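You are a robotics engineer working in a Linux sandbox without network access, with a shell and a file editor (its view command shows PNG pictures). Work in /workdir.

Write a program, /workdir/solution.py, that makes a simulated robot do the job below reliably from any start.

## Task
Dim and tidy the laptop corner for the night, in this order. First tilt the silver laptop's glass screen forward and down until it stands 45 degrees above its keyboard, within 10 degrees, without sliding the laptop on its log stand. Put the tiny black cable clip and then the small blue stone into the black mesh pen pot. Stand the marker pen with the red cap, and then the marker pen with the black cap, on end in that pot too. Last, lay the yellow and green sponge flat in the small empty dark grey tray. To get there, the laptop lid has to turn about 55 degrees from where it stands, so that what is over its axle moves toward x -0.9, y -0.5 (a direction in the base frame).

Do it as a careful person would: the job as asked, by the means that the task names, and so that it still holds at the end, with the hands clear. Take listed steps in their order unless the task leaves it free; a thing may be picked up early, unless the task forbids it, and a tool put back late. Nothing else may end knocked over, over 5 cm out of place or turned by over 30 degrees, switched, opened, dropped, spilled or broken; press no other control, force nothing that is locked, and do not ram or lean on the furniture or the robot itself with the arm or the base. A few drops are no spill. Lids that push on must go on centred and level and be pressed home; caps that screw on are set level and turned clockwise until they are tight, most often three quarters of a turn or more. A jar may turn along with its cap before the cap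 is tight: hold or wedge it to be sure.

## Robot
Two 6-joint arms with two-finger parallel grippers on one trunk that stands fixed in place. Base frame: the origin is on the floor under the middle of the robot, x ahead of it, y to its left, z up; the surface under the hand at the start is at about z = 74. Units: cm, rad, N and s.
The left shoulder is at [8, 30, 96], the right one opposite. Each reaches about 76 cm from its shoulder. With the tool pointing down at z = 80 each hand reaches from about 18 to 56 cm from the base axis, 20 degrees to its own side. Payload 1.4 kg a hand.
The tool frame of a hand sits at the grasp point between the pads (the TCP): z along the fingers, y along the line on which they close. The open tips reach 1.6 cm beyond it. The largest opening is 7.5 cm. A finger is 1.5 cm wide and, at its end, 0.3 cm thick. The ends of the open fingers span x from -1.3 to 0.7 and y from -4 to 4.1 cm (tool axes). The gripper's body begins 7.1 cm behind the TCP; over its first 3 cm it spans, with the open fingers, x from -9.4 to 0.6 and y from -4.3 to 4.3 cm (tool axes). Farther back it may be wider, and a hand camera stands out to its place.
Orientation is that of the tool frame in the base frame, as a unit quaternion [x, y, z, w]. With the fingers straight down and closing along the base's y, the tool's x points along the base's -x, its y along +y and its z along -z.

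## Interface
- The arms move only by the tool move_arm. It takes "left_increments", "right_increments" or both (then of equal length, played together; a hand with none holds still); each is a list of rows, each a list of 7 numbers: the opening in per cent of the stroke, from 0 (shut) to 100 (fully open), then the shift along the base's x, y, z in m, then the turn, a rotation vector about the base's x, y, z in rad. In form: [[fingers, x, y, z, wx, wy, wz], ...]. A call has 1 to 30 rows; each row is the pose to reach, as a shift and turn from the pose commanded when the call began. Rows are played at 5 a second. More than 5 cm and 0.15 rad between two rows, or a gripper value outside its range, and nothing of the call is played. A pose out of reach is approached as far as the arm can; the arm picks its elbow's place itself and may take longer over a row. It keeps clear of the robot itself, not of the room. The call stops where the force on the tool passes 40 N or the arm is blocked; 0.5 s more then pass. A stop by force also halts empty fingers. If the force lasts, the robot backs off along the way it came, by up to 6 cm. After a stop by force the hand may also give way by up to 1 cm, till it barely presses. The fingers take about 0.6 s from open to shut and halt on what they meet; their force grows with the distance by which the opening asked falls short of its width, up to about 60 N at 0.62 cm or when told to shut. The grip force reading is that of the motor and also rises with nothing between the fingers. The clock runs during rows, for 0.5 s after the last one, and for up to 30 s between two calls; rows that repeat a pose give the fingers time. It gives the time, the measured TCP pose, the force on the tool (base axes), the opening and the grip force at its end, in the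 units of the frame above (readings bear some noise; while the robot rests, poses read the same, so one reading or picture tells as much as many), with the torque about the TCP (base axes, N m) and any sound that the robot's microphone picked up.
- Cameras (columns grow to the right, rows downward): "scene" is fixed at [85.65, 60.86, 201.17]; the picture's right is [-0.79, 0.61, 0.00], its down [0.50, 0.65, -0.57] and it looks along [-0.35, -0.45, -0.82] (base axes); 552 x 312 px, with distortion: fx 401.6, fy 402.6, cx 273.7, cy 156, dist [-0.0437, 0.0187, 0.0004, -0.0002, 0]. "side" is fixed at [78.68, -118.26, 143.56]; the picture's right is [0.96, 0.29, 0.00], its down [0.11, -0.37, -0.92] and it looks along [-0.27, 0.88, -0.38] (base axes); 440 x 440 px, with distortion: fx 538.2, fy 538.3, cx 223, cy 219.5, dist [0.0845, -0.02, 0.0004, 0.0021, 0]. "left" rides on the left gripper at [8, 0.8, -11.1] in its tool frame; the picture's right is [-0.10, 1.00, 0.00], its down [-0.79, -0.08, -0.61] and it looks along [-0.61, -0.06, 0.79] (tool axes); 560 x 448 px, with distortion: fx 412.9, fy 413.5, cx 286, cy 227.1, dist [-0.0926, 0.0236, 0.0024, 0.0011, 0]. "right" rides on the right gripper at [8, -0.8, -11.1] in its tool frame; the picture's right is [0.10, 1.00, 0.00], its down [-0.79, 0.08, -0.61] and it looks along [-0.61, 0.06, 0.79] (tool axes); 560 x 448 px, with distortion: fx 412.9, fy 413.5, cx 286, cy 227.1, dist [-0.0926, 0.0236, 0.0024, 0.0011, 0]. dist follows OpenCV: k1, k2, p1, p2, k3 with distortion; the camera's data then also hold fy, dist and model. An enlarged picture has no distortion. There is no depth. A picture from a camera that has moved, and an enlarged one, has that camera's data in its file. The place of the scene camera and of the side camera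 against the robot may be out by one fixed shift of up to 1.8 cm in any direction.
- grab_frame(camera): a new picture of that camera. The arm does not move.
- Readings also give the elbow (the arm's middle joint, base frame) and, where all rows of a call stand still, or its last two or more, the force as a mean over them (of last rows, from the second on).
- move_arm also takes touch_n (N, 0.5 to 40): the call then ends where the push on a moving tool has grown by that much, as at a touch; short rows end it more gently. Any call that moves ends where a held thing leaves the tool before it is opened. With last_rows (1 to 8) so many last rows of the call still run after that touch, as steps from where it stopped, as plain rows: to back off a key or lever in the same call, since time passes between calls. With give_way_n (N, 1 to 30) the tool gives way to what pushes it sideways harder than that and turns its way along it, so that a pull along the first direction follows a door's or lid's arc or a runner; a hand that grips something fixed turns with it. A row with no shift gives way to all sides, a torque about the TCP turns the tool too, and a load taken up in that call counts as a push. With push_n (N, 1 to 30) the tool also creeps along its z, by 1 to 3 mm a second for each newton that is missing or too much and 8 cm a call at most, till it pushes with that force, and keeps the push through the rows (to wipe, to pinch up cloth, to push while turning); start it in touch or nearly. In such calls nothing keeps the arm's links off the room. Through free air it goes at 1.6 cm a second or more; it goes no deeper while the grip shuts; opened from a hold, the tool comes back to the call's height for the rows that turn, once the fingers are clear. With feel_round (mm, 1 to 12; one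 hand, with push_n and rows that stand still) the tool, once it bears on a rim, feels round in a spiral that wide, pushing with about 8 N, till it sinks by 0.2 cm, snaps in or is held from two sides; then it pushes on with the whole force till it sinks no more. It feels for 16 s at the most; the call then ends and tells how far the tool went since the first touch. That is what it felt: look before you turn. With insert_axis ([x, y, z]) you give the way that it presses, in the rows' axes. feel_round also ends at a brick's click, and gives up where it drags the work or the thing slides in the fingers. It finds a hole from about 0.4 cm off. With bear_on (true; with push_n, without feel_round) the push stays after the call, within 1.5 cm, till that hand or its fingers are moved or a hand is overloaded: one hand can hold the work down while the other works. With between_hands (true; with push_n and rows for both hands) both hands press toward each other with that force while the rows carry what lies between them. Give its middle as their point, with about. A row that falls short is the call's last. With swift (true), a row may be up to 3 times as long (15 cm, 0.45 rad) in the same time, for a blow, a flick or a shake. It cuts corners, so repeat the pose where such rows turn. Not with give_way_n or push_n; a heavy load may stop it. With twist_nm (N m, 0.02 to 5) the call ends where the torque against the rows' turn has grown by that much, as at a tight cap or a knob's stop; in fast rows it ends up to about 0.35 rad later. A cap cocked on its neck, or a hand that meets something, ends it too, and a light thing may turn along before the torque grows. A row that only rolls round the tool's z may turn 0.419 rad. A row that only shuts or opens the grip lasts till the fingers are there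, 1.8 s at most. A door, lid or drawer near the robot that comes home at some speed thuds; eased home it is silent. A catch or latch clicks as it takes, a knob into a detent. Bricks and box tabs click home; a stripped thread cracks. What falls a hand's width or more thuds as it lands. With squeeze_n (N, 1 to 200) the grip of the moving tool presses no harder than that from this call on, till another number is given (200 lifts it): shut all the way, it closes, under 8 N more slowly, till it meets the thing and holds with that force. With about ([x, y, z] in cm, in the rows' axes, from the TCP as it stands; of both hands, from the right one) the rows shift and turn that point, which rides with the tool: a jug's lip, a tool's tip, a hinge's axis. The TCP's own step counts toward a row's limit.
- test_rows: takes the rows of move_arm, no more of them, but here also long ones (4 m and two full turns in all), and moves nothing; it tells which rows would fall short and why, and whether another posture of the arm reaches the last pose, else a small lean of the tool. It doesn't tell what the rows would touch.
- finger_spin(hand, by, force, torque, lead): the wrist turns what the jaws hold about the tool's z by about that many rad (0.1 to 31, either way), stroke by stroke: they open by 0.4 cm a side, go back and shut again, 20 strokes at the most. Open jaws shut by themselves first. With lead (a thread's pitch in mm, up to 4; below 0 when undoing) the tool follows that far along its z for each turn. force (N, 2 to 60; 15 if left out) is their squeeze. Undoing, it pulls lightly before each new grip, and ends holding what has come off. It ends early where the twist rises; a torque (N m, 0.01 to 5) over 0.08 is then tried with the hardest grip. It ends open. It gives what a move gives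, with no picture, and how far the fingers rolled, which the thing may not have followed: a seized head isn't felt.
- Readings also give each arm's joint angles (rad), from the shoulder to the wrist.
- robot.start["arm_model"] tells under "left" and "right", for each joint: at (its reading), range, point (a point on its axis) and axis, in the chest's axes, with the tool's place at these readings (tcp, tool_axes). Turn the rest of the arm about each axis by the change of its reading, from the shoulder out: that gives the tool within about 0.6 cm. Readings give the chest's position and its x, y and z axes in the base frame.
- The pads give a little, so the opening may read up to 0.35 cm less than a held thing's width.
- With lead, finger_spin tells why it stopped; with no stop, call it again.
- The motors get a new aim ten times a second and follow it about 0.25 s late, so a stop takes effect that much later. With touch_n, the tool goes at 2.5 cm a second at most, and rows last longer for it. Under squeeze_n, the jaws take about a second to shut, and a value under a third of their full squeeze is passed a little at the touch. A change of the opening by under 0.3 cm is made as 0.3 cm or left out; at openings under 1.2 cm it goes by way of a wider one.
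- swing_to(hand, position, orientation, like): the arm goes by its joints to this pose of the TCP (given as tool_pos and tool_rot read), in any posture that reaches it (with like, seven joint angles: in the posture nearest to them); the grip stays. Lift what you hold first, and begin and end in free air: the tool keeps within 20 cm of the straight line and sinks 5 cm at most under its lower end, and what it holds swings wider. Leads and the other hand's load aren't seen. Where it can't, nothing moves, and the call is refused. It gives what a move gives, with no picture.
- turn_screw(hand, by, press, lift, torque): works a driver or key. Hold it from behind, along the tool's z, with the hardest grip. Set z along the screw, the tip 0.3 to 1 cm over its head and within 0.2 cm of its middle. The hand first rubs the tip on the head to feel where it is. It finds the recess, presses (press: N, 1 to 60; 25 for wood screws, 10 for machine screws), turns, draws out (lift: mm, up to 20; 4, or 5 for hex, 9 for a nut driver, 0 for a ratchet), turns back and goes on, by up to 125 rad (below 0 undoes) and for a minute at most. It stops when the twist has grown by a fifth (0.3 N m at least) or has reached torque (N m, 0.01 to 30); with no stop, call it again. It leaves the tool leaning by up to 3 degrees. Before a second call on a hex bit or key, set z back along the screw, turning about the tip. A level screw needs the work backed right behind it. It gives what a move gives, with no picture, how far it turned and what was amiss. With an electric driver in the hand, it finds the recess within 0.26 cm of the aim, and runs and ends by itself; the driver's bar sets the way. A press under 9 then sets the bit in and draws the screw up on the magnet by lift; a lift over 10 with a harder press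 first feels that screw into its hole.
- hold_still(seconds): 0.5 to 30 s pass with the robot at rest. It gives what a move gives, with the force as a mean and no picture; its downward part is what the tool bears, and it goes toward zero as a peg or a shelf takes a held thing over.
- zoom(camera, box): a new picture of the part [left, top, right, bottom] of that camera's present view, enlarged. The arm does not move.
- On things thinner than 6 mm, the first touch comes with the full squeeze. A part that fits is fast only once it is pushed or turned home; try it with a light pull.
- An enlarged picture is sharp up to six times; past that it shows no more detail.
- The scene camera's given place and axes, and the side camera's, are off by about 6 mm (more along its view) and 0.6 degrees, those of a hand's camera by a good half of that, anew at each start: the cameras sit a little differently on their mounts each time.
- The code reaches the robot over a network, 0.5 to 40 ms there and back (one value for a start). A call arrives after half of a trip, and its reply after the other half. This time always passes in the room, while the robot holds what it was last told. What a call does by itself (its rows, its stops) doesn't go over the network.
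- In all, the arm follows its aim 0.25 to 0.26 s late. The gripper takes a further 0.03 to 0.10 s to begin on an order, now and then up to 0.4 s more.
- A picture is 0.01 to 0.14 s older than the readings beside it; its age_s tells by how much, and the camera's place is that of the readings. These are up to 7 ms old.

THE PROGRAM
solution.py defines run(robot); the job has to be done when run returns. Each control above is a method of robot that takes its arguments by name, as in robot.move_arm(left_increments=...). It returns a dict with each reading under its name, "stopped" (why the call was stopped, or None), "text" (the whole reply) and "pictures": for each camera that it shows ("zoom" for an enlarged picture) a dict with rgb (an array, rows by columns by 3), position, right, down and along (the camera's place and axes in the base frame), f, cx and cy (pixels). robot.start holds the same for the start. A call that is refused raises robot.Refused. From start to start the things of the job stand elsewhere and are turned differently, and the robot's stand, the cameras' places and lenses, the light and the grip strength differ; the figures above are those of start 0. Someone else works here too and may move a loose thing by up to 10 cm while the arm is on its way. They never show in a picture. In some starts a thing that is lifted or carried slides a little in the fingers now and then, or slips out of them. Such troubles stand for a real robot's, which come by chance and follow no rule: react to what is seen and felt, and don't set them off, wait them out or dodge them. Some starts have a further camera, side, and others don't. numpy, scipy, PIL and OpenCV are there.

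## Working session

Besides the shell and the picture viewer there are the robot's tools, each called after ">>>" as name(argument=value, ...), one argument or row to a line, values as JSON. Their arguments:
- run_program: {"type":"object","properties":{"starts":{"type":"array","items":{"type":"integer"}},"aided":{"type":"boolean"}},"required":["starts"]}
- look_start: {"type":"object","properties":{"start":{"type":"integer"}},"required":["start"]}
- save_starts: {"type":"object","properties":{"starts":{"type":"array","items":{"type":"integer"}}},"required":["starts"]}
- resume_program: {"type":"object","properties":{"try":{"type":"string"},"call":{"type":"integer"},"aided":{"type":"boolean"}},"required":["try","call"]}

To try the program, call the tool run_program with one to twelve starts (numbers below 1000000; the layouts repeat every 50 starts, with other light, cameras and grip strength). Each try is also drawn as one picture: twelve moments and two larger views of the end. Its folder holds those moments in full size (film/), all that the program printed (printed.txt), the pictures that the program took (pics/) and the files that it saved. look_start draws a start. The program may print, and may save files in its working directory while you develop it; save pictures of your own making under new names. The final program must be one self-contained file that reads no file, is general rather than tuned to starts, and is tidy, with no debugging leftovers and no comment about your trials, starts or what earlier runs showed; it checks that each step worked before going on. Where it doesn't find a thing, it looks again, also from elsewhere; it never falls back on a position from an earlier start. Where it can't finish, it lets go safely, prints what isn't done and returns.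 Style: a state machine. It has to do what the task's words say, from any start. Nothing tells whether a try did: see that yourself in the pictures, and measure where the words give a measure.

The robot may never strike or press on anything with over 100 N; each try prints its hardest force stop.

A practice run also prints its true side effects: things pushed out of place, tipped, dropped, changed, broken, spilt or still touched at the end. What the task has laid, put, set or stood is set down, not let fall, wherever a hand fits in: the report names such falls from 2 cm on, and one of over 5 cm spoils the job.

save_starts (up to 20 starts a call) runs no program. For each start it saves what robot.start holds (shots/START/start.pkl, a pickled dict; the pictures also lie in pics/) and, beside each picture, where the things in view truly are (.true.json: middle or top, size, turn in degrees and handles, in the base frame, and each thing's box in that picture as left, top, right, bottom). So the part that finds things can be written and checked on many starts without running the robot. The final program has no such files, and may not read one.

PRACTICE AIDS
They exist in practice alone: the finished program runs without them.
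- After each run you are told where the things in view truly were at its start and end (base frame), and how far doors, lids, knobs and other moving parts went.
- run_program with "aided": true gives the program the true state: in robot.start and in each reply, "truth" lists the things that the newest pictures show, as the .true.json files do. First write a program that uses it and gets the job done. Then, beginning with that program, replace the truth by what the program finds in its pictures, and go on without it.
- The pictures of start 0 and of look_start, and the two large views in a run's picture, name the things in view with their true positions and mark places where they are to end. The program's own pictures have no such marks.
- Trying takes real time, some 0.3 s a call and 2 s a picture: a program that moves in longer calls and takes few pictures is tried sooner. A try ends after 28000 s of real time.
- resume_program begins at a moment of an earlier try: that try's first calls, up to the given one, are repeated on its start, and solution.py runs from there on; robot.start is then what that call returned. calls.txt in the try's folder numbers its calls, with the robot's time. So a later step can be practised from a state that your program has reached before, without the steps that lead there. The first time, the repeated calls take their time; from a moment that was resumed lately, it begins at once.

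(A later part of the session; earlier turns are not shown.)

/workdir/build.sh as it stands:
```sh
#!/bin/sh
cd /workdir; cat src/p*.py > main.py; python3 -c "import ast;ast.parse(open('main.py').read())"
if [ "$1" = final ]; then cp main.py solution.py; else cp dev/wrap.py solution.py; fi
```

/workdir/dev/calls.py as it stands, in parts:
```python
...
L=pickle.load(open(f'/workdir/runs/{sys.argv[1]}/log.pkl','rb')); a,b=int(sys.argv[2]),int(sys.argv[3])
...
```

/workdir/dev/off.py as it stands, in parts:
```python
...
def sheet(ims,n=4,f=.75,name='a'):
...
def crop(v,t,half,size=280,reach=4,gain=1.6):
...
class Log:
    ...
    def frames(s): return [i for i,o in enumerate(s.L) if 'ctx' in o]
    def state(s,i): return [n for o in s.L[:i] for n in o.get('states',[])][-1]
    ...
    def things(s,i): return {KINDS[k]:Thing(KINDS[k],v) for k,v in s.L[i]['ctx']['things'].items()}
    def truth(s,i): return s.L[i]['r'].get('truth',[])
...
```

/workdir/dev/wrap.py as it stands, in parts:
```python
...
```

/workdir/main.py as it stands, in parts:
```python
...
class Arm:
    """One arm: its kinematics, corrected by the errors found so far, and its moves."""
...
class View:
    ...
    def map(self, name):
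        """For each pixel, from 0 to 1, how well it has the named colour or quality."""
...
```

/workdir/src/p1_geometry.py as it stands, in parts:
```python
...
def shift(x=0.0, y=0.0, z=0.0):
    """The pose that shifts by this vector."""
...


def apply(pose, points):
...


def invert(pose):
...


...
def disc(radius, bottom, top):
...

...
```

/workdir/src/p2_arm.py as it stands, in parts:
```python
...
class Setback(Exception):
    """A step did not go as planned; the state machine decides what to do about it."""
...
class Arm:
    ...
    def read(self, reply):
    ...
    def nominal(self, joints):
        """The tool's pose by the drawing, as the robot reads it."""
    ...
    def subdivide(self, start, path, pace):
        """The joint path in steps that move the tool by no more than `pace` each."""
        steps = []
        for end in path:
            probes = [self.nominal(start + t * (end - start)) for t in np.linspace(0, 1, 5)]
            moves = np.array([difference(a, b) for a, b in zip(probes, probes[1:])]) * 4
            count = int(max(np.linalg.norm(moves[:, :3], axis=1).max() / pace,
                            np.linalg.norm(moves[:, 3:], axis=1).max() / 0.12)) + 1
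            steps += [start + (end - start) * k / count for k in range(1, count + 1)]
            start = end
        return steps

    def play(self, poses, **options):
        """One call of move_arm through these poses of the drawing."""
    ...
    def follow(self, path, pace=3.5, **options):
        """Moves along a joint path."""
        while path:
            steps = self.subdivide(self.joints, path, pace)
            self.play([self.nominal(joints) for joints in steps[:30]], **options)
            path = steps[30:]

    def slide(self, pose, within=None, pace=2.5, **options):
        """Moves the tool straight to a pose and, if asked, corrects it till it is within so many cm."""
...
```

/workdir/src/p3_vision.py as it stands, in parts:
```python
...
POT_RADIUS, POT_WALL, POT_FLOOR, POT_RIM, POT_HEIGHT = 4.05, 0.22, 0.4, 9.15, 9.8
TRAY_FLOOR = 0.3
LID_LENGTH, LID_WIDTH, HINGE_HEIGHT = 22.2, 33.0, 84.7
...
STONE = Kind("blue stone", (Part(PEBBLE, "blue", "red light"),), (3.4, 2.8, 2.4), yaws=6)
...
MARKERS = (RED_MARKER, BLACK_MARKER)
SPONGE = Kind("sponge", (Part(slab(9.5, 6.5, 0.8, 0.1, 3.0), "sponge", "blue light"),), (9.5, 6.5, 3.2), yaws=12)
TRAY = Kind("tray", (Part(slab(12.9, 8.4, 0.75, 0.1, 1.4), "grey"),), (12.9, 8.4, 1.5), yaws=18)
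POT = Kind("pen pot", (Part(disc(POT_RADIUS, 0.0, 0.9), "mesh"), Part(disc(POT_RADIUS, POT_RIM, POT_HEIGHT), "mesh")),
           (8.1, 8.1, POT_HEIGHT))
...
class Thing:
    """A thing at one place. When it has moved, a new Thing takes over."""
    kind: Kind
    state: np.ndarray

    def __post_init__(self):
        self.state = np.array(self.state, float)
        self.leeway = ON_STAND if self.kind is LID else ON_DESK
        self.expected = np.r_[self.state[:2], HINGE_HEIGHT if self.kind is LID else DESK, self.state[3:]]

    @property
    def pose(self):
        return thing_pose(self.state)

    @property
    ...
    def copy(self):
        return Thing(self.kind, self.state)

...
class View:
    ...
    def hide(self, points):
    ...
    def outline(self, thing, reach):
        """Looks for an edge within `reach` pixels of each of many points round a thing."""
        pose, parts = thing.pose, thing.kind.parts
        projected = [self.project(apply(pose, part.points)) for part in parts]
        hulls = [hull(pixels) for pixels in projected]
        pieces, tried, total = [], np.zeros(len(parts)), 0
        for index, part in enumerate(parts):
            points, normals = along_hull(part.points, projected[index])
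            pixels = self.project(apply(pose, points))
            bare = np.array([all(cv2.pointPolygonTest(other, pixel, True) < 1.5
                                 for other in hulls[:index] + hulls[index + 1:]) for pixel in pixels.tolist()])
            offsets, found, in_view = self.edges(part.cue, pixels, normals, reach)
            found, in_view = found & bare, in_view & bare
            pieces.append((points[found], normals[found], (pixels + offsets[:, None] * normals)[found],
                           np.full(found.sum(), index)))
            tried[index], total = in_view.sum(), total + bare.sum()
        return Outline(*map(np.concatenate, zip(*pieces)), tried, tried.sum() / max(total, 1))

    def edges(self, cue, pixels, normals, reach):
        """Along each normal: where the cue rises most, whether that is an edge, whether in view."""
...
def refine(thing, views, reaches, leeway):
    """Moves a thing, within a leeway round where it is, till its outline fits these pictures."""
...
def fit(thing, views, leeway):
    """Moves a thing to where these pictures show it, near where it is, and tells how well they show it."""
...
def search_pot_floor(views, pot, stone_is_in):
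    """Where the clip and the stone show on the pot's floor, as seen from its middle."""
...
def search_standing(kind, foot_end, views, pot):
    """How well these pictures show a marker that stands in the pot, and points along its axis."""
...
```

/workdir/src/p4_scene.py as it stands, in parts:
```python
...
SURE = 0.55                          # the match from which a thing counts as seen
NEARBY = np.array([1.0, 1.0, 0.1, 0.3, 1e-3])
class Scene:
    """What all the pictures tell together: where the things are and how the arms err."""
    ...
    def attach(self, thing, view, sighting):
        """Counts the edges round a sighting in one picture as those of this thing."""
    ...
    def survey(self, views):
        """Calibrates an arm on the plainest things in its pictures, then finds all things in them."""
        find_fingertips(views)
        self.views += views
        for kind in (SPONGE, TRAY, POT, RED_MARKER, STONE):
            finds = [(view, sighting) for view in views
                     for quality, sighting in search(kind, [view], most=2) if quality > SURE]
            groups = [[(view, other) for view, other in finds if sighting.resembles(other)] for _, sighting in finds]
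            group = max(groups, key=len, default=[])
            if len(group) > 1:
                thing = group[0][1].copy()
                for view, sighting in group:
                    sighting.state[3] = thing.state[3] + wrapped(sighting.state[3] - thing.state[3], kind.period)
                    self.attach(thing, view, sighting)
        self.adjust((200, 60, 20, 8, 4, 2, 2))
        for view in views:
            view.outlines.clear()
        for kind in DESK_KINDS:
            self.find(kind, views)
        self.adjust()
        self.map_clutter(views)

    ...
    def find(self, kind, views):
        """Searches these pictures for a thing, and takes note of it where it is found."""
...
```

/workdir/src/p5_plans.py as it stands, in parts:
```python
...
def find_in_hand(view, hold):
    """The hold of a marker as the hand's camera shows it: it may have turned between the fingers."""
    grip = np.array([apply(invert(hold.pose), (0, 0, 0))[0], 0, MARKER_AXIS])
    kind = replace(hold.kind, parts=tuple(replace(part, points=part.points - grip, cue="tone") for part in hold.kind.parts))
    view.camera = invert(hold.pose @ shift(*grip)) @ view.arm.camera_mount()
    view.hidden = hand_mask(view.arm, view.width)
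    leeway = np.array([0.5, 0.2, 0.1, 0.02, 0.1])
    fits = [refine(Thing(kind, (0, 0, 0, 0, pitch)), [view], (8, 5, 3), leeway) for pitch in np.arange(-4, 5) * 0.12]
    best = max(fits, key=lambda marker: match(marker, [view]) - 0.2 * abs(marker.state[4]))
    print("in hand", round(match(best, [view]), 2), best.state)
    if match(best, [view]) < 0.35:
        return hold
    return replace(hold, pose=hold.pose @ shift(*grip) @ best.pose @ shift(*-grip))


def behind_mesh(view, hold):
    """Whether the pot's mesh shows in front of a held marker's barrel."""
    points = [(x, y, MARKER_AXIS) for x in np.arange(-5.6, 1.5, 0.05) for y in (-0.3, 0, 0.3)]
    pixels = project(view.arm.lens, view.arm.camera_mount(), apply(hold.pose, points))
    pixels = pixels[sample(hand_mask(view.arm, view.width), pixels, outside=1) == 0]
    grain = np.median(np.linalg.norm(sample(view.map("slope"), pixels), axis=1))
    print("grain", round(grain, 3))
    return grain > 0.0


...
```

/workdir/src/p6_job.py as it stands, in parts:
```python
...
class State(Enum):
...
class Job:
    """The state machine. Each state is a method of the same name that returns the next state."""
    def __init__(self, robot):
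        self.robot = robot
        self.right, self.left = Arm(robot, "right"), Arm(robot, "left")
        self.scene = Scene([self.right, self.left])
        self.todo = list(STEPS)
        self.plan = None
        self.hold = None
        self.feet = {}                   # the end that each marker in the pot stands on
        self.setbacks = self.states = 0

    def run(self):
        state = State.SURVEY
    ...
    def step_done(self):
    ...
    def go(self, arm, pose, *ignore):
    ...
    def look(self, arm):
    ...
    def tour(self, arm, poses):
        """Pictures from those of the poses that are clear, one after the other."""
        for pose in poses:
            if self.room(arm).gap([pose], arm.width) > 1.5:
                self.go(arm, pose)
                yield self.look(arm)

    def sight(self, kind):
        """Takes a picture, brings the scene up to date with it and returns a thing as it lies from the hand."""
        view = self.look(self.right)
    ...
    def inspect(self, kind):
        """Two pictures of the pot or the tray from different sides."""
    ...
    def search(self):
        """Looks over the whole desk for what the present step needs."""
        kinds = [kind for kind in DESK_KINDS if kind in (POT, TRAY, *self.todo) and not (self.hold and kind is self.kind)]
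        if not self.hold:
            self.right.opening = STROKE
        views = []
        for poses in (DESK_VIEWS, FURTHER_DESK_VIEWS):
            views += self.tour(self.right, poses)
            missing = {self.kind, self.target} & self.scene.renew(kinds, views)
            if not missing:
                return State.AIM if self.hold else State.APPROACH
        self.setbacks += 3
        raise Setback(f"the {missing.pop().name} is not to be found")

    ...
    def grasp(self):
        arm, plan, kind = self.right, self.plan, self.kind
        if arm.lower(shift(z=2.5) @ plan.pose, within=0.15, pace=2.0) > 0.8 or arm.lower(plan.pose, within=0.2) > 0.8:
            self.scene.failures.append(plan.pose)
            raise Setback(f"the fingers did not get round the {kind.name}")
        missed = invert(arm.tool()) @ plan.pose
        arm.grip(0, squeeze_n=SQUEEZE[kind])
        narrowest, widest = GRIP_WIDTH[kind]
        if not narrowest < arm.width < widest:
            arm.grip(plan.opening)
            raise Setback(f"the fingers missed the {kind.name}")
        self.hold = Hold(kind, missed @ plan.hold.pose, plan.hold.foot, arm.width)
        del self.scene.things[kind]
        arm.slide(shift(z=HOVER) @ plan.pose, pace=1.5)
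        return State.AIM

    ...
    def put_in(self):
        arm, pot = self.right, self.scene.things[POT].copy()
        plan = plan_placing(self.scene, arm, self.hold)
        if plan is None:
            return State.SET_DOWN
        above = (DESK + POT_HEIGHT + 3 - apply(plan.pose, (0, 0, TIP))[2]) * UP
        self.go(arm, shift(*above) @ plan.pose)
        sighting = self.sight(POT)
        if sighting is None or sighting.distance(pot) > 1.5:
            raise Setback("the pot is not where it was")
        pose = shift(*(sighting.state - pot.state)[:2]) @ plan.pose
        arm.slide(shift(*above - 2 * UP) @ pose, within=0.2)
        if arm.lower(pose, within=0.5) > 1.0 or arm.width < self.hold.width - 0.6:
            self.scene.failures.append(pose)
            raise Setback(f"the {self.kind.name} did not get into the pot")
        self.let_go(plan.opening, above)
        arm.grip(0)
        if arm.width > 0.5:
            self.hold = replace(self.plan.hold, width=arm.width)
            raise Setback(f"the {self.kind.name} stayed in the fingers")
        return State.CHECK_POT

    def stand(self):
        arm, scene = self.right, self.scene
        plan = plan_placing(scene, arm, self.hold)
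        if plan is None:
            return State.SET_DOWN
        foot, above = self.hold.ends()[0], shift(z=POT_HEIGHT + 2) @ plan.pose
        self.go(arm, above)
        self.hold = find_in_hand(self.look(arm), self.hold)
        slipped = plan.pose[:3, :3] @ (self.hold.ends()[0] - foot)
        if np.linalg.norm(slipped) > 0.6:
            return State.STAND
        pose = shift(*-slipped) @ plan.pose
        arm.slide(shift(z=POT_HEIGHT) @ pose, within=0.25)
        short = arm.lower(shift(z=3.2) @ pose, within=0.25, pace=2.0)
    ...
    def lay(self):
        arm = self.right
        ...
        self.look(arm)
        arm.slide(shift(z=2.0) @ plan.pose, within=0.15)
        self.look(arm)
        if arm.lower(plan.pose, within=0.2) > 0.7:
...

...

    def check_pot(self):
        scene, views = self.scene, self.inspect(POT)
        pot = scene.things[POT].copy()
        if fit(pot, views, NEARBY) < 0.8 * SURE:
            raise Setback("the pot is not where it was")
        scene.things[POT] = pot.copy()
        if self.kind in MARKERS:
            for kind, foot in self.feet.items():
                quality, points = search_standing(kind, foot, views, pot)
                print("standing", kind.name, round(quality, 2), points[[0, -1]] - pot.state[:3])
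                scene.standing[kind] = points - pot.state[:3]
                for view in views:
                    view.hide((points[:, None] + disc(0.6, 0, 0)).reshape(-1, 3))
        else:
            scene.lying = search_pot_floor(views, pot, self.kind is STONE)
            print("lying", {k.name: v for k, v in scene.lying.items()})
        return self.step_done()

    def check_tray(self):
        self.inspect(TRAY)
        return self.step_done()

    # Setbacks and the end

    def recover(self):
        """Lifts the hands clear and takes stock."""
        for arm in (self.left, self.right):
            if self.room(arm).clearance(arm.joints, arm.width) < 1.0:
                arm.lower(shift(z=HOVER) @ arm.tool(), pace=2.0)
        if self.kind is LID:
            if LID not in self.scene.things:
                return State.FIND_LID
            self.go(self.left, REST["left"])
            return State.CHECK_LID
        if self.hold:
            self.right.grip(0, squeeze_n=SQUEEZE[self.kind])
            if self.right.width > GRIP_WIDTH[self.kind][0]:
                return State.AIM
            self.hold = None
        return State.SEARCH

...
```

View /workdir/view/a.png

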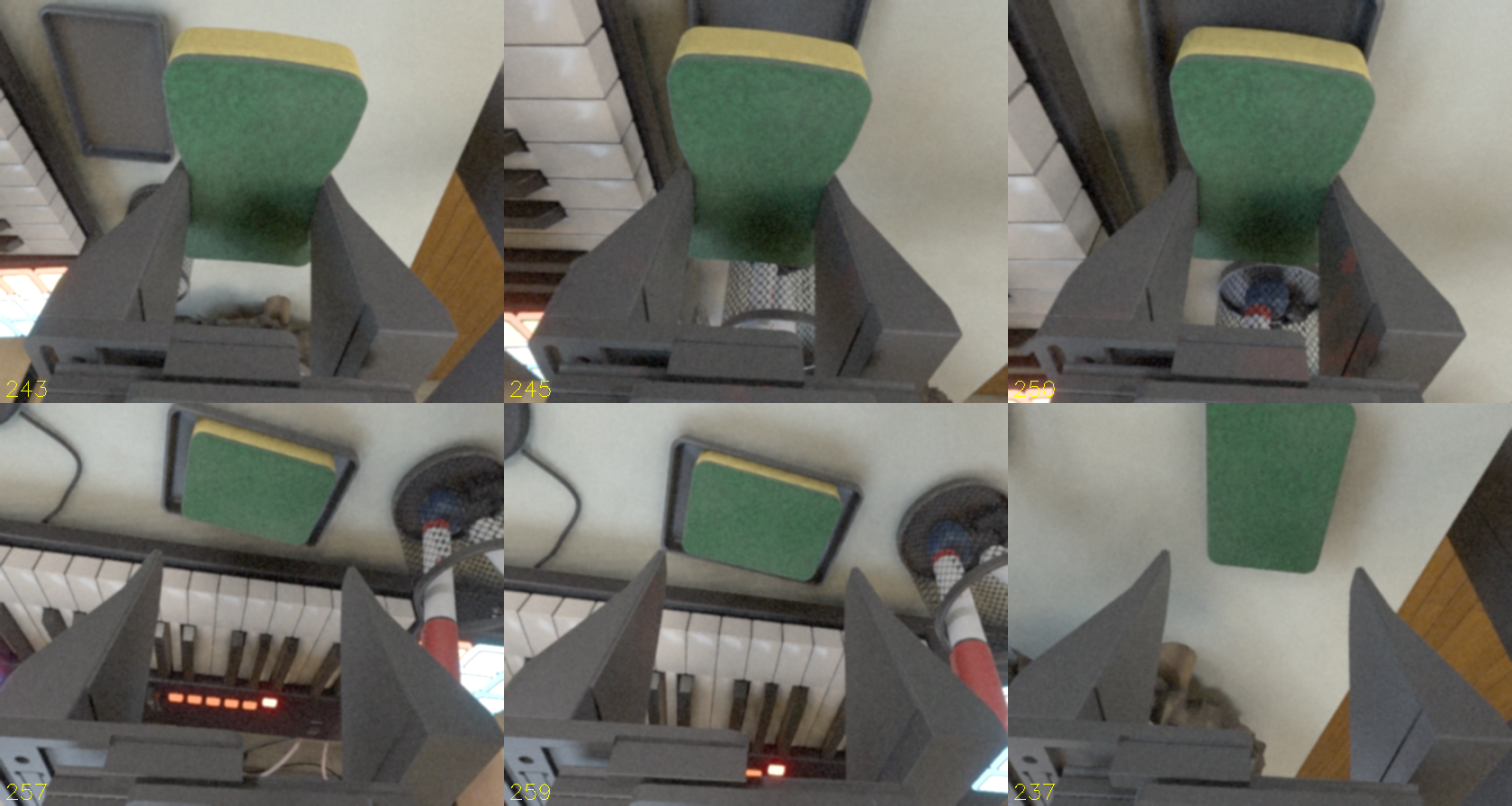

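```bash
cd /workdir && python3 - <<'EOF'
import re
def sub(f,a,b,n=1):
    s=open(f).read(); assert s.count(a)>=1,(f,a); open(f,'w').write(s.replace(a,b,n))
V,S,P,J='src/p3_vision.py','src/p4_scene.py','src/p5_plans.py','src/p6_job.py'
sub(V,"""    kind: Kind
    state: np.ndarray

    def __post""","""    kind: Kind
    state: np.ndarray
    cue: str = None                  # what shows its outline where it does not lie on the bare desk

    def __post""")
sub(V,"return Thing(self.kind, self.state)","return replace(self)")
sub(V,"self.edges(part.cue, pixels","self.edges(thing.cue or part.cue, pixels")
sub(V,"TRAY_FLOOR = 0.3","TRAY_FLOOR, TRAY_INSIDE = 0.3, (12.0, 7.6)")
sub(S,"""            self.attach(thing, view, sighting)
        if kind is POT""","""            if thing.cue is None:
                self.attach(thing, view, sighting)
        if kind is POT""")
sub(P,"""replace(part, points=part.points - grip, cue="tone")""","replace(part, points=part.points - grip)")
sub(P,"Thing(kind, (0, 0, 0, 0, pitch))","""Thing(kind, (0, 0, 0, 0, pitch), "tone")""")
sub(P,"return grain > 0.0","return grain > 0.013")
sub(J,"""        self.look(arm)
        arm.slide(shift(z=2.0) @ plan.pose, within=0.15)
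        self.look(arm)
""","""        arm.slide(shift(z=2.0) @ plan.pose, within=0.15)
""")
s=open(J).read()
a=s.index("    def check_pot(self):"); b=s.index("    # Setbacks and the end")
s=s[:a]+'''    def check_pot(self):
        scene, kind, views = self.scene, self.kind, self.inspect(POT)
        pot = scene.things[POT].copy()
        if fit(pot, views, NEARBY) < 0.8 * SURE:
            raise Setback("the pot is not where it was")
        scene.things[POT] = pot.copy()
        if kind in MARKERS:
            for marker, foot in self.feet.items():
                quality, points = search_standing(marker, foot, views, pot)
                print("standing", marker.name, round(quality, 2), points[[0, -1]] - pot.state[:3])
                if quality > 0.45:
                    scene.standing[marker] = points - pot.state[:3]
                    for view in views:
                        view.hide((points[:, None] + disc(0.6, 0, 0)).reshape(-1, 3))
            inside = kind in self.feet and quality > 0.45
        else:
            scene.lying = search_pot_floor(views, pot, kind is STONE)
            print("lying", {k.name: v for k, v in scene.lying.items()})
            inside = kind in scene.lying
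        for view in views:
            view.hide(apply(pot.pose, POT.points))
        if scene.find(kind, views):
            raise Setback(f"the {kind.name} lies beside the pot")
        return self.step_done() if inside or self.gone else State.SEARCH

    def check_tray(self):
        views, tray = self.inspect(TRAY), self.scene.things[TRAY].copy()
        seeds = [Thing(SPONGE, np.r_[apply(tray.pose, (x, y, TRAY_FLOOR)), tray.state[3:]], "no sponge")
                 for x, y in product((0, -1.5, 1.5), repeat=2)]
        quality, sponge = max(((fit(seed, views, NEARBY), seed) for seed in seeds), key=lambda find: find[0])
        if quality < 0.7 * SURE:
            raise Setback("the sponge does not show in the tray")
        for view in views:
            view.hide(apply(sponge.pose, SPONGE.points))
        refine(tray, views, (12, 7, 4), NEARBY)
        corners = apply(invert(tray.pose) @ sponge.pose, SPONGE.points)[:, :2]
        print("sponge", round(quality, 2), np.abs(corners).max(axis=0), tray.state - self.scene.things[TRAY].state)
        if np.all(np.abs(corners) < np.array(TRAY_INSIDE) / 2 + 0.35):
            return self.step_done()
        sponge.state[2] += 0.5
        self.scene.things[SPONGE] = sponge
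        self.setbacks += 1
        return State.APPROACH

'''+s[b:]
open(J,'w').write(s)
sub(J,"""        self.setbacks += 3
        raise""","""        if missing == {self.kind} and self.released and self.target is POT:
            self.gone = True
            return State.CHECK_POT
        self.setbacks += 3
        raise""")
sub(J,"""        self.setbacks = self.states = 0

    def run""","""        self.released = False            # whether the thing was last seen in or over its place ...
        self.gone = False                # ... and has since been looked for all over the desk in vain
        self.setbacks = self.states = 0

    def run""")
sub(J,"""        self.setbacks = self.states = 0
        return State.APPROACH if""","""        self.released = self.gone = False
        self.setbacks = self.states = 0
        return State.APPROACH if""")
sub(J,"""        del self.scene.things[kind]
""","""        self.released = False
        del self.scene.things[kind]
""")
sub(J,"""        self.go(arm, shift(*above) @ plan.pose)
        sighting""","""        self.go(arm, shift(*above) @ plan.pose)
        self.released = True
        sighting""")
sub(J,"""        self.go(arm, above)
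        self.hold = find""","""        self.go(arm, above)
        self.released = True
        self.hold = find""")
EOF
./build.sh && cd dev && cat > t22.py <<'EOF'
from off import *
G=Log('013_start1'); J=Job.__new__(Job); V=[G.view(i) for i in (257,259)]
J.scene=Scene([]); J.scene.things=G.things(257); J.inspect=lambda k:V; J.todo=[SPONGE]; J.setbacks=0
t=time.time(); print(J.check_tray(),time.time()-t)
print([(t['name'],t.get('centre'),t.get('turn')) for t in G.truth(259)])
EOF
python3 t22.py
```

```text
sponge 0.49 [5.03 4.89] [ 0.23 -0.3   0.08 -0.01  0.  ]
State.APPROACH 0.40939784049987793
[('laptop lid', [50.7, 18.2, 93.1], None), ('cable clip', [54.5, -14.1, 75.2], None), ('pen pot', [55.8, -15.9, 78.9], None), ('blue stone', [56.3, -16.4, 75.6], None), ('marker pen', [57.2, -18.4, 83.5], None), ('pen pot', None, None), ('marker pen', [55.0, -13.5, 83.3], None), ('sponge', [56.0, -30.4, 76.0], None), ('parts tray', None, None), ('parts tray', [56.6, -30.5, 74.8], None), ('midi keyboard low a key', [68.0, -28.7, 79.4], None), ('midi keyboard tenor d key', [67.6, -35.8, 79.4], None), ('midi keyboard low g key', [68.0, -26.4, 79.4], None), ('midi keyboard low b key', [68.7, -31.2, 79.4], None), ('midi keyboard tenor c key', [68.8, -33.3, 79.4], None), ('midi keyboard low f key', [68.7, -23.9, 79.4], None)]
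```

```bash
cd /workdir/dev && cat > t22.py <<'EOF'
from off import *
G=Log('013_start1'); V=[G.view(i) for i in (257,259)]; tray=G.things(257)[TRAY]; print(tray.state)
ims=[]
for x,y in product((0,-1.5,1.5),repeat=2):
    s=Thing(SPONGE,np.r_[apply(tray.pose,(x,y,TRAY_FLOOR)),tray.state[3:]],"no sponge"); q=fit(s,V,NEARBY); print(x,y,round(q,2),s.state)
    if (x,y)==(0,0): ims+=[crop(v,s,8,400) for v in V]
ims+=[cv2.cvtColor(cv2.resize((255*V[0].map('no sponge')).astype(np.uint8),(400,400)),cv2.COLOR_GRAY2BGR)]
sheet(ims,3,1)
EOF
python3 t22.py
```

```text
[ 56.23 -28.95  73.92   1.43   0.  ]
0 0 0.42 [ 56.25 -29.08  74.     1.44   0.  ]
0 -1.5 0.49 [ 58.06 -29.23  74.49   1.44   0.  ]
0 1.5 0.25 [ 55.68 -29.02  74.13   1.47   0.  ]
-1.5 0 0.24 [ 56.01 -30.36  74.15   1.44   0.  ]
-1.5 -1.5 0.36 [ 57.94 -30.51  74.38   1.43   0.  ]
-1.5 1.5 0.17 [ 54.81 -30.12  74.28   1.4    0.  ]
1.5 0 0.24 [ 56.4  -27.62  74.12   1.44   0.  ]
1.5 -1.5 0.33 [ 58.3  -27.87  74.34   1.45   0.  ]
1.5 1.5 0.15 [ 55.44 -27.33  74.23   1.63   0.  ]
```

View /workdir/view/a.png

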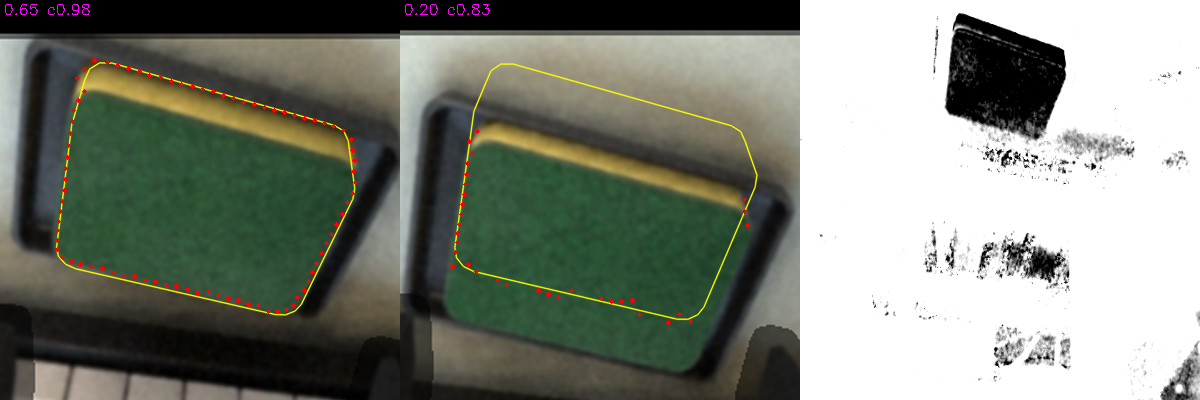

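```bash
cd /workdir/dev && cat > t23.py <<'EOF'
from off import *
G=Log(sys.argv[1])
for i in G.frames():
    c=G.L[i]['ctx']; a=Arm(G.rb,c['side']); a.read([o for o in G.L[:i] if o['name'] in('move_arm','start')][-1]['r'])
    p=G.L[i]['r']['pictures'][c['side']]; cam=a.nominal(a.joints)@a.mount
    d=np.array(p['position'])-cam[:3,3]; ang=np.degrees(np.cross(cam[:3,2],p['along']))
    if np.linalg.norm(d)>.08 or np.linalg.norm(ang)>.15 or i>250: print(i,G.state(i),d,ang,p.get('age_s'),a.joints)
EOF
python3 t23.py 013_start1; python3 calls.py 013_start1 252 262
```

```text
3 survey [ 0.03 -0.   -0.03] [-0.09  0.05 -0.15] 0.028 [0.06 0.07 1.84 0.84 0.01 0.05]
5 survey [0.09 0.04 0.04] [ 0.06 -0.17 -0.25] 0.041 [ 0.11  0.16  1.56  1.21 -0.35 -1.04]
7 survey [0.05 0.04 0.03] [-0.07 -0.17 -0.12] 0.044 [-0.31  0.18  1.64  1.36  0.07 -1.11]
9 survey [0.05 0.03 0.03] [-0.05 -0.12 -0.17] 0.032 [-0.56 -0.15  2.07  1.16 -0.27 -1.26]
11 survey [ 0.02 -0.03  0.03] [-0.08 -0.11 -0.08] 0.036 [ 0.04 -0.19  2.06  1.28 -0.   -0.15]
15 survey [-0.08  0.01  0.01] [-0.09  0.02 -0.08] 0.043 [ 0.24 -0.03  1.76  1.36  0.08  0.93]
17 survey [-0.1  -0.01  0.01] [ 0.04  0.14 -0.14] 0.018 [ 0.17 -0.07  1.78  1.34  0.28  1.26]
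19 find_lid [0.11 0.07 0.1 ] [ 0.06  0.   -0.17] 0.04 [-0.13 -0.83  2.28  0.77 -0.82 -0.51]
21 find_lid [0.07 0.13 0.07] [ 0.05  0.02 -0.14] 0.04 [ 0.61 -0.8   2.73 -0.03 -0.29 -0.08]
23 find_lid [ 0.08  0.04 -0.  ] [ 0.02  0.1  -0.13] 0.048 [ 0.11 -0.81  2.59  0.36  0.09  0.06]
33 check_lid [0.09 0.03 0.08] [ 0.11  0.03 -0.27] 0.049 [ 0.1  -0.77  2.71  0.05 -0.68 -0.29]
44 check_lid [0.11 0.08 0.1 ] [ 0.19 -0.06 -0.21] 0.026 [ 0.08 -0.77  2.71  0.07 -0.69 -0.29]
46 approach [-0.04 -0.02 -0.04] [-0.1   0.09 -0.1 ] 0.028 [-0.18  0.19  2.13  0.75 -0.02  0.14]
62 put_in [ 0.07 -0.01 -0.02] [-0.08 -0.13 -0.19] 0.038 [ 0.28  0.88  0.94  1.02 -0.04 -0.03]
78 approach [ 0.02  0.01 -0.02] [-0.11 -0.06 -0.11] 0.047 [ 0.4   0.23  2.22  0.62 -0.01  0.25]
88 aim [ 0.05 -0.05  0.05] [-0.12 -0.06 -0.2 ] 0.025 [ 0.08  0.79  0.97  1.07 -0.07 -0.21]
98 aim [ 0.08 -0.01 -0.02] [-0.08 -0.15 -0.17] 0.039 [ 0.08  0.8   1.02  1.05 -0.07 -0.21]
100 put_in [0.07 0.04 0.02] [-0.   -0.06 -0.09] 0.032 [ 0.27  0.54  1.53  0.43 -0.05 -0.03]
102 aim [0.05 0.04 0.05] [-0.04 -0.1  -0.11] 0.039 [ 0.07  0.76  1.02  1.05 -0.07 -0.22]
104 put_in [ 0.1  -0.02  0.06] [-0.03 -0.09 -0.2 ] 0.025 [ 0.27  0.58  1.5   0.45 -0.05 -0.02]
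106 aim [ 0.07 -0.06 -0.01] [-0.11 -0.02 -0.15] 0.038 [ 0.07  0.77  1.02  1.06 -0.07 -0.22]
108 put_in [ 0.07 -0.    0.03] [-0.02 -0.09 -0.19] 0.047 [ 0.28  0.55  1.52  0.44 -0.05 -0.02]
110 aim [ 0.03  0.   -0.03] [-0.1  -0.01 -0.15] 0.02 [ 0.07  0.75  1.04  1.03 -0.07 -0.22]
112 put_in [ 0.04  0.02 -0.02] [-0.07  0.03 -0.19] 0.02 [ 0.27  0.57  1.51  0.44 -0.05 -0.02]
116 aim [ 0.03 -0.01  0.01] [-0.07 -0.02 -0.16] 0.029 [0.57 0.23 1.79 0.65 0.08 0.24]
118 put_in [0.07 0.06 0.02] [-0.02 -0.09 -0.17] 0.045 [ 0.27  0.54  1.55  0.43 -0.04 -0.01]
120 aim [ 0.08 -0.01 -0.01] [-0.05 -0.11 -0.13] 0.029 [ 0.07  0.74  1.04  1.04 -0.08 -0.23]
122 put_in [0.06 0.07 0.02] [-0.03 -0.04 -0.11] 0.023 [ 0.27  0.6   1.51  0.45 -0.05 -0.03]
126 put_in [0.08 0.04 0.02] [-0.03 -0.05 -0.16] 0.049 [ 0.27  0.55  1.52  0.43 -0.05 -0.02]
130 put_in [0.07 0.05 0.04] [-0.   -0.12 -0.16] 0.046 [ 0.27  0.56  1.51  0.46 -0.05 -0.02]
132 aim [0.05 0.01 0.06] [-0.05 -0.19 -0.18] 0.047 [ 0.07  0.75  1.06  1.03 -0.07 -0.22]
134 aim [0.07 0.01 0.05] [-0.02 -0.06 -0.1 ] 0.04 [0.57 0.22 1.8  0.64 0.08 0.25]
136 put_in [0.05 0.03 0.07] [-0.02 -0.1  -0.19] 0.044 [ 0.28  0.56  1.53  0.42 -0.03 -0.01]
138 aim [ 0.03  0.   -0.04] [-0.11  0.02 -0.15] 0.031 [ 0.07  0.75  1.01  1.06 -0.08 -0.22]
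140 put_in [0.06 0.06 0.01] [-0.03 -0.04 -0.12] 0.045 [ 0.27  0.6   1.5   0.45 -0.06 -0.03]
144 put_in [0.05 0.05 0.06] [-0.03 -0.03 -0.13] 0.024 [ 0.27  0.54  1.52  0.43 -0.05 -0.03]
146 aim [ 0.08 -0.03  0.02] [-0.05 -0.06 -0.1 ] 0.048 [ 0.08  0.76  1.03  1.04 -0.07 -0.21]
150 aim [ 0.03 -0.01  0.  ] [-0.11 -0.04 -0.18] 0.021 [ 0.08  0.74  1.07  1.02 -0.07 -0.21]
152 put_in [0.07 0.01 0.01] [-0.06 -0.03 -0.21] 0.021 [ 0.26  0.57  1.51  0.45 -0.06 -0.03]
154 aim [ 0.08 -0.   -0.01] [-0.04 -0.15 -0.14] 0.021 [ 0.07  0.76  1.04  1.04 -0.07 -0.22]
158 put_in [ 0.07 -0.    0.03] [-0.05 -0.01 -0.18] 0.03 [ 0.28  0.54  1.56  0.42 -0.04 -0.01]
160 aim [ 0.08 -0.04 -0.  ] [-0.09 -0.08 -0.18] 0.029 [ 0.07  0.75  1.03  1.03 -0.08 -0.23]
162 put_in [0.09 0.   0.06] [ 0.   -0.14 -0.16] 0.018 [ 0.28  0.61  1.49  0.46 -0.05 -0.02]
166 put_in [0.06 0.01 0.02] [-0.07 -0.02 -0.26] 0.041 [ 0.27  0.54  1.53  0.43 -0.05 -0.03]
173 check_pot [ 0.04  0.02 -0.03] [-0.09 -0.02 -0.14] 0.032 [ 0.27  0.59  1.22  0.99 -0.03 -0.03]
175 check_pot [ 0.01 -0.02 -0.04] [-0.07  0.11 -0.11] 0.026 [0.35 0.53 1.18 1.18 0.1  0.53]
177 approach [ 0.08  0.01 -0.03] [-0.06 -0.11 -0.08] 0.028 [ 0.01  0.48  1.57  1.12  0.09 -0.89]
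179 approach [ 0.06  0.04 -0.02] [-0.03 -0.17 -0.11] 0.026 [ 0.1   0.7   1.53  0.93  0.09 -0.8 ]
191 aim [ 0.06 -0.03  0.05] [-0.09 -0.09 -0.18] 0.041 [ 0.09  0.78  0.95  1.09 -0.06 -0.21]
193 stand [ 0.13 -0.01  0.08] [ 0.13  0.02 -0.19] 0.02 [ 0.13  0.22  2.32 -0.88 -0.22  0.14]
202 stand [ 0.14 -0.02  0.13] [ 0.21 -0.01 -0.27] 0.028 [ 0.15  0.6   2.37 -1.36 -0.2   0.14]
206 check_pot [ 0.06 -0.04  0.01] [-0.13 -0.05 -0.2 ] 0.03 [ 0.26  0.66  1.13  1.04 -0.04 -0.03]
208 check_pot [0.08 0.03 0.02] [ 0.02 -0.19 -0.19] 0.047 [ 0.16  0.61  1.04  1.24 -0.16 -0.62]
210 approach [-0.1   0.08 -0.01] [ 0.1   0.17 -0.03] 0.041 [ 0.03  0.51  1.64  0.95 -0.41  1.61]
212 approach [-0.11  0.1  -0.04] [ 0.1   0.22 -0.04] 0.038 [-0.02  0.62  1.78  0.67 -0.43  1.59]
218 aim [ 0.07 -0.    0.01] [-0.04 -0.11 -0.12] 0.048 [ 0.06  0.83  0.86  1.15 -0.09 -0.23]
220 stand [0.05 0.08 0.05] [ 0.06  0.02 -0.21] 0.023 [ 0.38  0.16  2.09 -0.32  0.1  -0.08]
227 stand [0.11 0.02 0.1 ] [ 0.1  -0.03 -0.24] 0.03 [ 0.37  0.41  2.25 -0.78  0.08 -0.07]
231 check_pot [ 0.06  0.03 -0.06] [-0.07  0.01 -0.1 ] 0.034 [ 0.27  0.64  1.12  1.05 -0.02 -0.02]
233 check_pot [0.09 0.04 0.  ] [-0.02 -0.09 -0.11] 0.02 [ 0.17  0.63  1.05  1.24 -0.15 -0.6 ]
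235 approach [ 0.03  0.1  -0.02] [ 0.04 -0.14 -0.16] 0.017 [ 0.39  0.25  1.81  0.97 -0.16 -1.2 ]
237 approach [0.05 0.13 0.01] [ 0.06 -0.11 -0.13] 0.018 [ 0.51  0.38  1.93  0.7  -0.15 -1.11]
243 aim [0.08 0.07 0.  ] [ 0.09 -0.22 -0.22] 0.049 [-0.12  0.42  1.53  1.13 -0.15 -1.53]
245 lay [ 0.09  0.12 -0.01] [ 0.04 -0.1  -0.1 ] 0.023 [ 0.02  0.96  0.94  1.13 -0.16 -1.41]
250 lay [0.1  0.08 0.01] [ 0.1  -0.16 -0.16] 0.032 [ 0.02  1.02  1.03  1.02 -0.15 -1.4 ]
257 check_tray [ 0.01 -0.02 -0.01] [-0.11 -0.   -0.17] 0.03 [-0.01  0.61  1.33  0.89 -0.01 -0.04]
259 check_tray [-0.02 -0.04  0.02] [-0.14  0.03 -0.14] 0.049 [-0.02  1.    0.67  1.34 -0.01 -0.04]
252 r 2 g0 [-0.39  0.01 -1.14] {'touch_n': 15.0} -> [ 56.4  -30.82  77.86] w 4.97 F [-7.6 -0.2  1.4]  
253 r 1 g0 [-0.15  0.2  -0.05] {'touch_n': 15.0} -> [ 56.41 -30.61  77.85] w 4.97 F [-2.4 -0.2  2.4]  
254 r 4 g100 [0. 0. 0.]  -> [ 56.22 -30.62  77.64] w 7.47 F [-6.6 -0.2  0.3]  
255 r 6 g100 [-0.07 -0.    6.  ]  -> [ 55.67 -30.6   82.18] w 7.47 F [-1.7 -0.6 -2.8]  ['check_tray']
256 r 16 g100 [-4.43 -0.36  6.77]  -> [ 51.47 -30.66  90.09] w 7.47 F [1.2 0.3 1. ]  
257 grab_frame 
258 r 2 g100 [ 2.41 -0.13 -0.72]  -> [ 54.05 -30.87  89.65] w 7.47 F [-11.2   0.5  -1. ]  
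259 grab_frame ['finish']
260 r 10 g100 [-25.81  -7.79   8.7 ]  -> [ 28.02 -38.93  97.85] w 7.47 F [ 4.6 -2.3  2.7]  
261 l 1 g0 [-0.39 -0.22 -0.51]  -> [25.02 49.07 97.11] w 0.0 F [3.6 3.7 1. ]  
```

```bash
cd /workdir && cat dev/rec.py && cat > solution.py <<'EOF'
import sys,time,pickle; sys.path[:0]=['/workdir','/workdir/dev']
import numpy as np, cv2
def run(robot):
    ims=[]
    for k in range(5):
        p=robot.grab_frame(camera='right')['pictures']['right']; ims.append(cv2.cvtColor(p['rgb'],cv2.COLOR_RGB2GRAY).astype(np.float32))
        print(k,p['position'],p['along'],p['age_s'],cv2.phaseCorrelate(ims[0][:140],ims[-1][:140])[0])
        if k<2: time.sleep(.1)
        else: r=robot.hold_still(seconds=.5); print(r['right_joint angles'],r['right_tool_pos'],r['right_ft_force'])
EOF
```

```text
import pickle, numpy as np
class Rec:
    """Records every call; hides the truth from the program."""
    def __init__(s,robot):
        s._r=robot; s.Refused=robot.Refused; s.log=[dict(name='start',args={},r=robot.start)]; s.truth=robot.start.get('truth'); s.start={k:v for k,v in robot.start.items() if k!='truth'}
    def __getattr__(s,name):
        def call(**k):
            r=getattr(s._r,name)(**k); s.log.append(dict(name=name,args=k,r=r))
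            if 'truth' in r: s.truth=r['truth']
            return {k:v for k,v in r.items() if k!='truth'}
        return call
    def save(s): pickle.dump(s.log,open('log.pkl','wb'))
```

>>> resume_program(
  try="013_start1",
  call=258,
  aided=true,
)

```text
start 1: the program ran to its end; ended at 489 s after 8 calls; force stops 0; side effects: none; picture: runs/014_start1/film.png
truly, at the start (base frame, cm): laptop lid middle [59.0, 22.9, 95.8], turned to 100.1 degrees (shut 0.0, open 125.0); cable clip middle [32.4, -33.3, 75.1], turned 166.0 degrees; pen pot middle [55.2, -15.9, 78.9], turned 16.0 degrees; blue stone middle [29.0, -19.5, 75.2], turned 29.0 degrees; marker pen middle [42.4, -33.8, 74.9], turned 54.0 degrees; pen pot top [55.2, -15.9, 74.4], turned 16.0 degrees; marker pen middle [46.0, -15.0, 74.9], turned -90.0 degrees; sponge middle [37.8, -14.9, 75.6]; parts tray top [56.6, -30.5, 74.3], turned -97.0 degrees; laptop control key middle [39.7, 27.0, 84.2], slid to -0.0 (shut 0.0, open 0.2); laptop shift key middle [42.1, 27.1, 84.2], slid to -0.0 (shut 0.0, open 0.2); laptop caps key middle [43.5, 29.2, 84.2], slid to -0.0 (shut 0.0, open 0.2); laptop function key middle [40.8, 25.1, 84.2], slid to -0.0 (shut 0.0, open 0.2); laptop a key middle [44.6, 27.3, 84.2], slid to -0.0 (shut 0.0, open 0.2); laptop tab key middle [45.3, 30.2, 84.2], slid to -0.0 (shut 0.0, open 0.2); laptop z key middle [43.8, 24.3, 84.2], slid to -0.0 (shut 0.0, open 0.2)
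truly, at the end (base frame, cm): laptop lid middle [50.7, 18.2, 93.1], turned to 47.7 degrees (shut 0.0, open 125.0); cable clip middle [54.5, -14.1, 75.2], turned 128.0 degrees; pen pot middle [55.8, -15.9, 78.9], turned 18.0 degrees; blue stone middle [56.3, -16.4, 75.6], turned 45.0 degrees; marker pen middle [57.2, -18.4, 83.5], turned -70.0 degrees; pen pot top [55.8, -15.9, 74.4], turned 18.0 degrees; marker pen middle [55.0, -13.5, 83.3], turned 126.0 degrees; sponge middle [56.0, -30.4, 76.0]; parts tray top [56.6, -30.5, 74.3], turned -97.0 degrees; parts tray middle [56.6, -30.5, 74.8], turned -97.0 degrees; midi keyboard low a key middle [68.0, -28.7, 79.4], turned to -0.0 degrees (shut 0.0, open 3.0); midi keyboard tenor d key middle [67.6, -35.8, 79.4], turned to -0.0 degrees (shut 0.0, open 3.0); midi keyboard low g key middle [68.0, -26.4, 79.4], turned to -0.0 degrees (shut 0.0, open 3.0); midi keyboard low b key middle [68.7, -31.2, 79.4], turned to -0.0 degrees (shut 0.0, open 3.0); midi keyboard tenor c key middle [68.8, -33.3, 79.4], turned to -0.0 degrees (shut 0.0, open 3.0); midi keyboard low f key middle [68.7, -23.9, 79.4], turned to -0.0 degrees (shut 0.0, open 3.0)
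truly, parts that move: laptop lid turns from 0 (shut) to 125 (open) degrees: 100.1 at the start, 47.7 to 100.1 on the way, 47.7 at the end; laptop control key slides from 0 (shut) to 2 (open) mm: -0 at the start, -0 to -0 on the way, -0 at the end; laptop shift key slides from 0 (shut) to 2 (open) mm: -0 at the start, -0 to -0 on the way, -0 at the end; laptop caps key slides from 0 (shut) to 2 (open) mm: -0 at the start, -0 to -0 on the way, -0 at the end; laptop function key slides from 0 (shut) to 2 (open) mm: -0 at the start, -0 to -0 on the way, -0 at the end; laptop a key slides from 0 (shut) to 2 (open) mm: -0 at the start, -0 to -0 on the way, -0 at the end; laptop tab key slides from 0 (shut) to 2 (open) mm: -0 at the start, -0 to -0 on the way, -0 at the end; laptop z key slides from 0 (shut) to 2 (open) mm: -0 at the start, -0 to -0 on the way, -0 at the end
0 [ 44.53 -31.8   99.59] [ 0.7105  0.0775 -0.6993] 0.049 (-1.1368683772161603e-13, -1.4210854715202004e-14)
1 [ 44.31 -31.81  99.43] [ 0.6951  0.078  -0.7147] 0.039 (0.44804407576430094, 0.17875509572448323)
2 [ 44.37 -31.79  99.55] [ 0.6985  0.0777 -0.7114] 0.045 (0.30496214425141943, -0.7331638069020983)
[-0.017, 1.007, 0.0, 0.649, 1.358, 1.562, -0.037] [53.95, -30.86, 89.62] [-7.6, 0.7, -1.1]
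3 [ 44.52 -31.79  99.66] [ 0.705   0.0772 -0.705 ] 0.047 (3.8087052807276223, -25.746151022354596)
[-0.017, 1.007, 0.0, 0.649, 1.358, 1.562, -0.037] [53.95, -30.87, 89.62] [-7.8, 1.1, -1.1]
4 [ 44.52 -31.79  99.66] [ 0.705   0.0772 -0.705 ] 0.049 (0.1316105341355751, -0.22978677733999575)
[-0.017, 1.007, 0.0, 0.648, 1.358, 1.562, -0.037] [53.95, -30.87, 89.62] [-7.1, -0.5, -1.3]
```

```bash
cd /workdir && python3 - <<'EOF'
def sub(f,a,b,n=1):
    s=open(f).read(); assert s.count(a)>=1,(f,a); open(f,'w').write(s.replace(a,b,n))
A='src/p2_arm.py'
sub(A,"""                            np.linalg.norm(moves[:, 3:], axis=1).max() / 0.12)) + 1""","""                            np.linalg.norm(moves[:, 3:], axis=1).max() / 0.12, np.abs(end - start).max() / 0.12)) + 1""")
sub(A,'''        """Moves along a joint path."""
        while path:
            steps = self.subdivide(self.joints, path, pace)
            self.play([self.nominal(joints) for joints in steps[:30]], **options)
            path = steps[30:]
''','''        """Moves along a joint path, eases into its end and waits there till the arm has stopped swinging."""
        while path:
            steps = self.subdivide(self.joints, path, pace)
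            steps, path = steps[:27], steps[27:]
            eased = 0.3 * ([self.joints] + steps)[-2] + 0.7 * steps[-1]
            self.play([self.nominal(joints) for joints in (*steps[:-1], eased, *[steps[-1]] * 3)], **options)
''')
EOF
./build.sh
```

```text
(no output)
```

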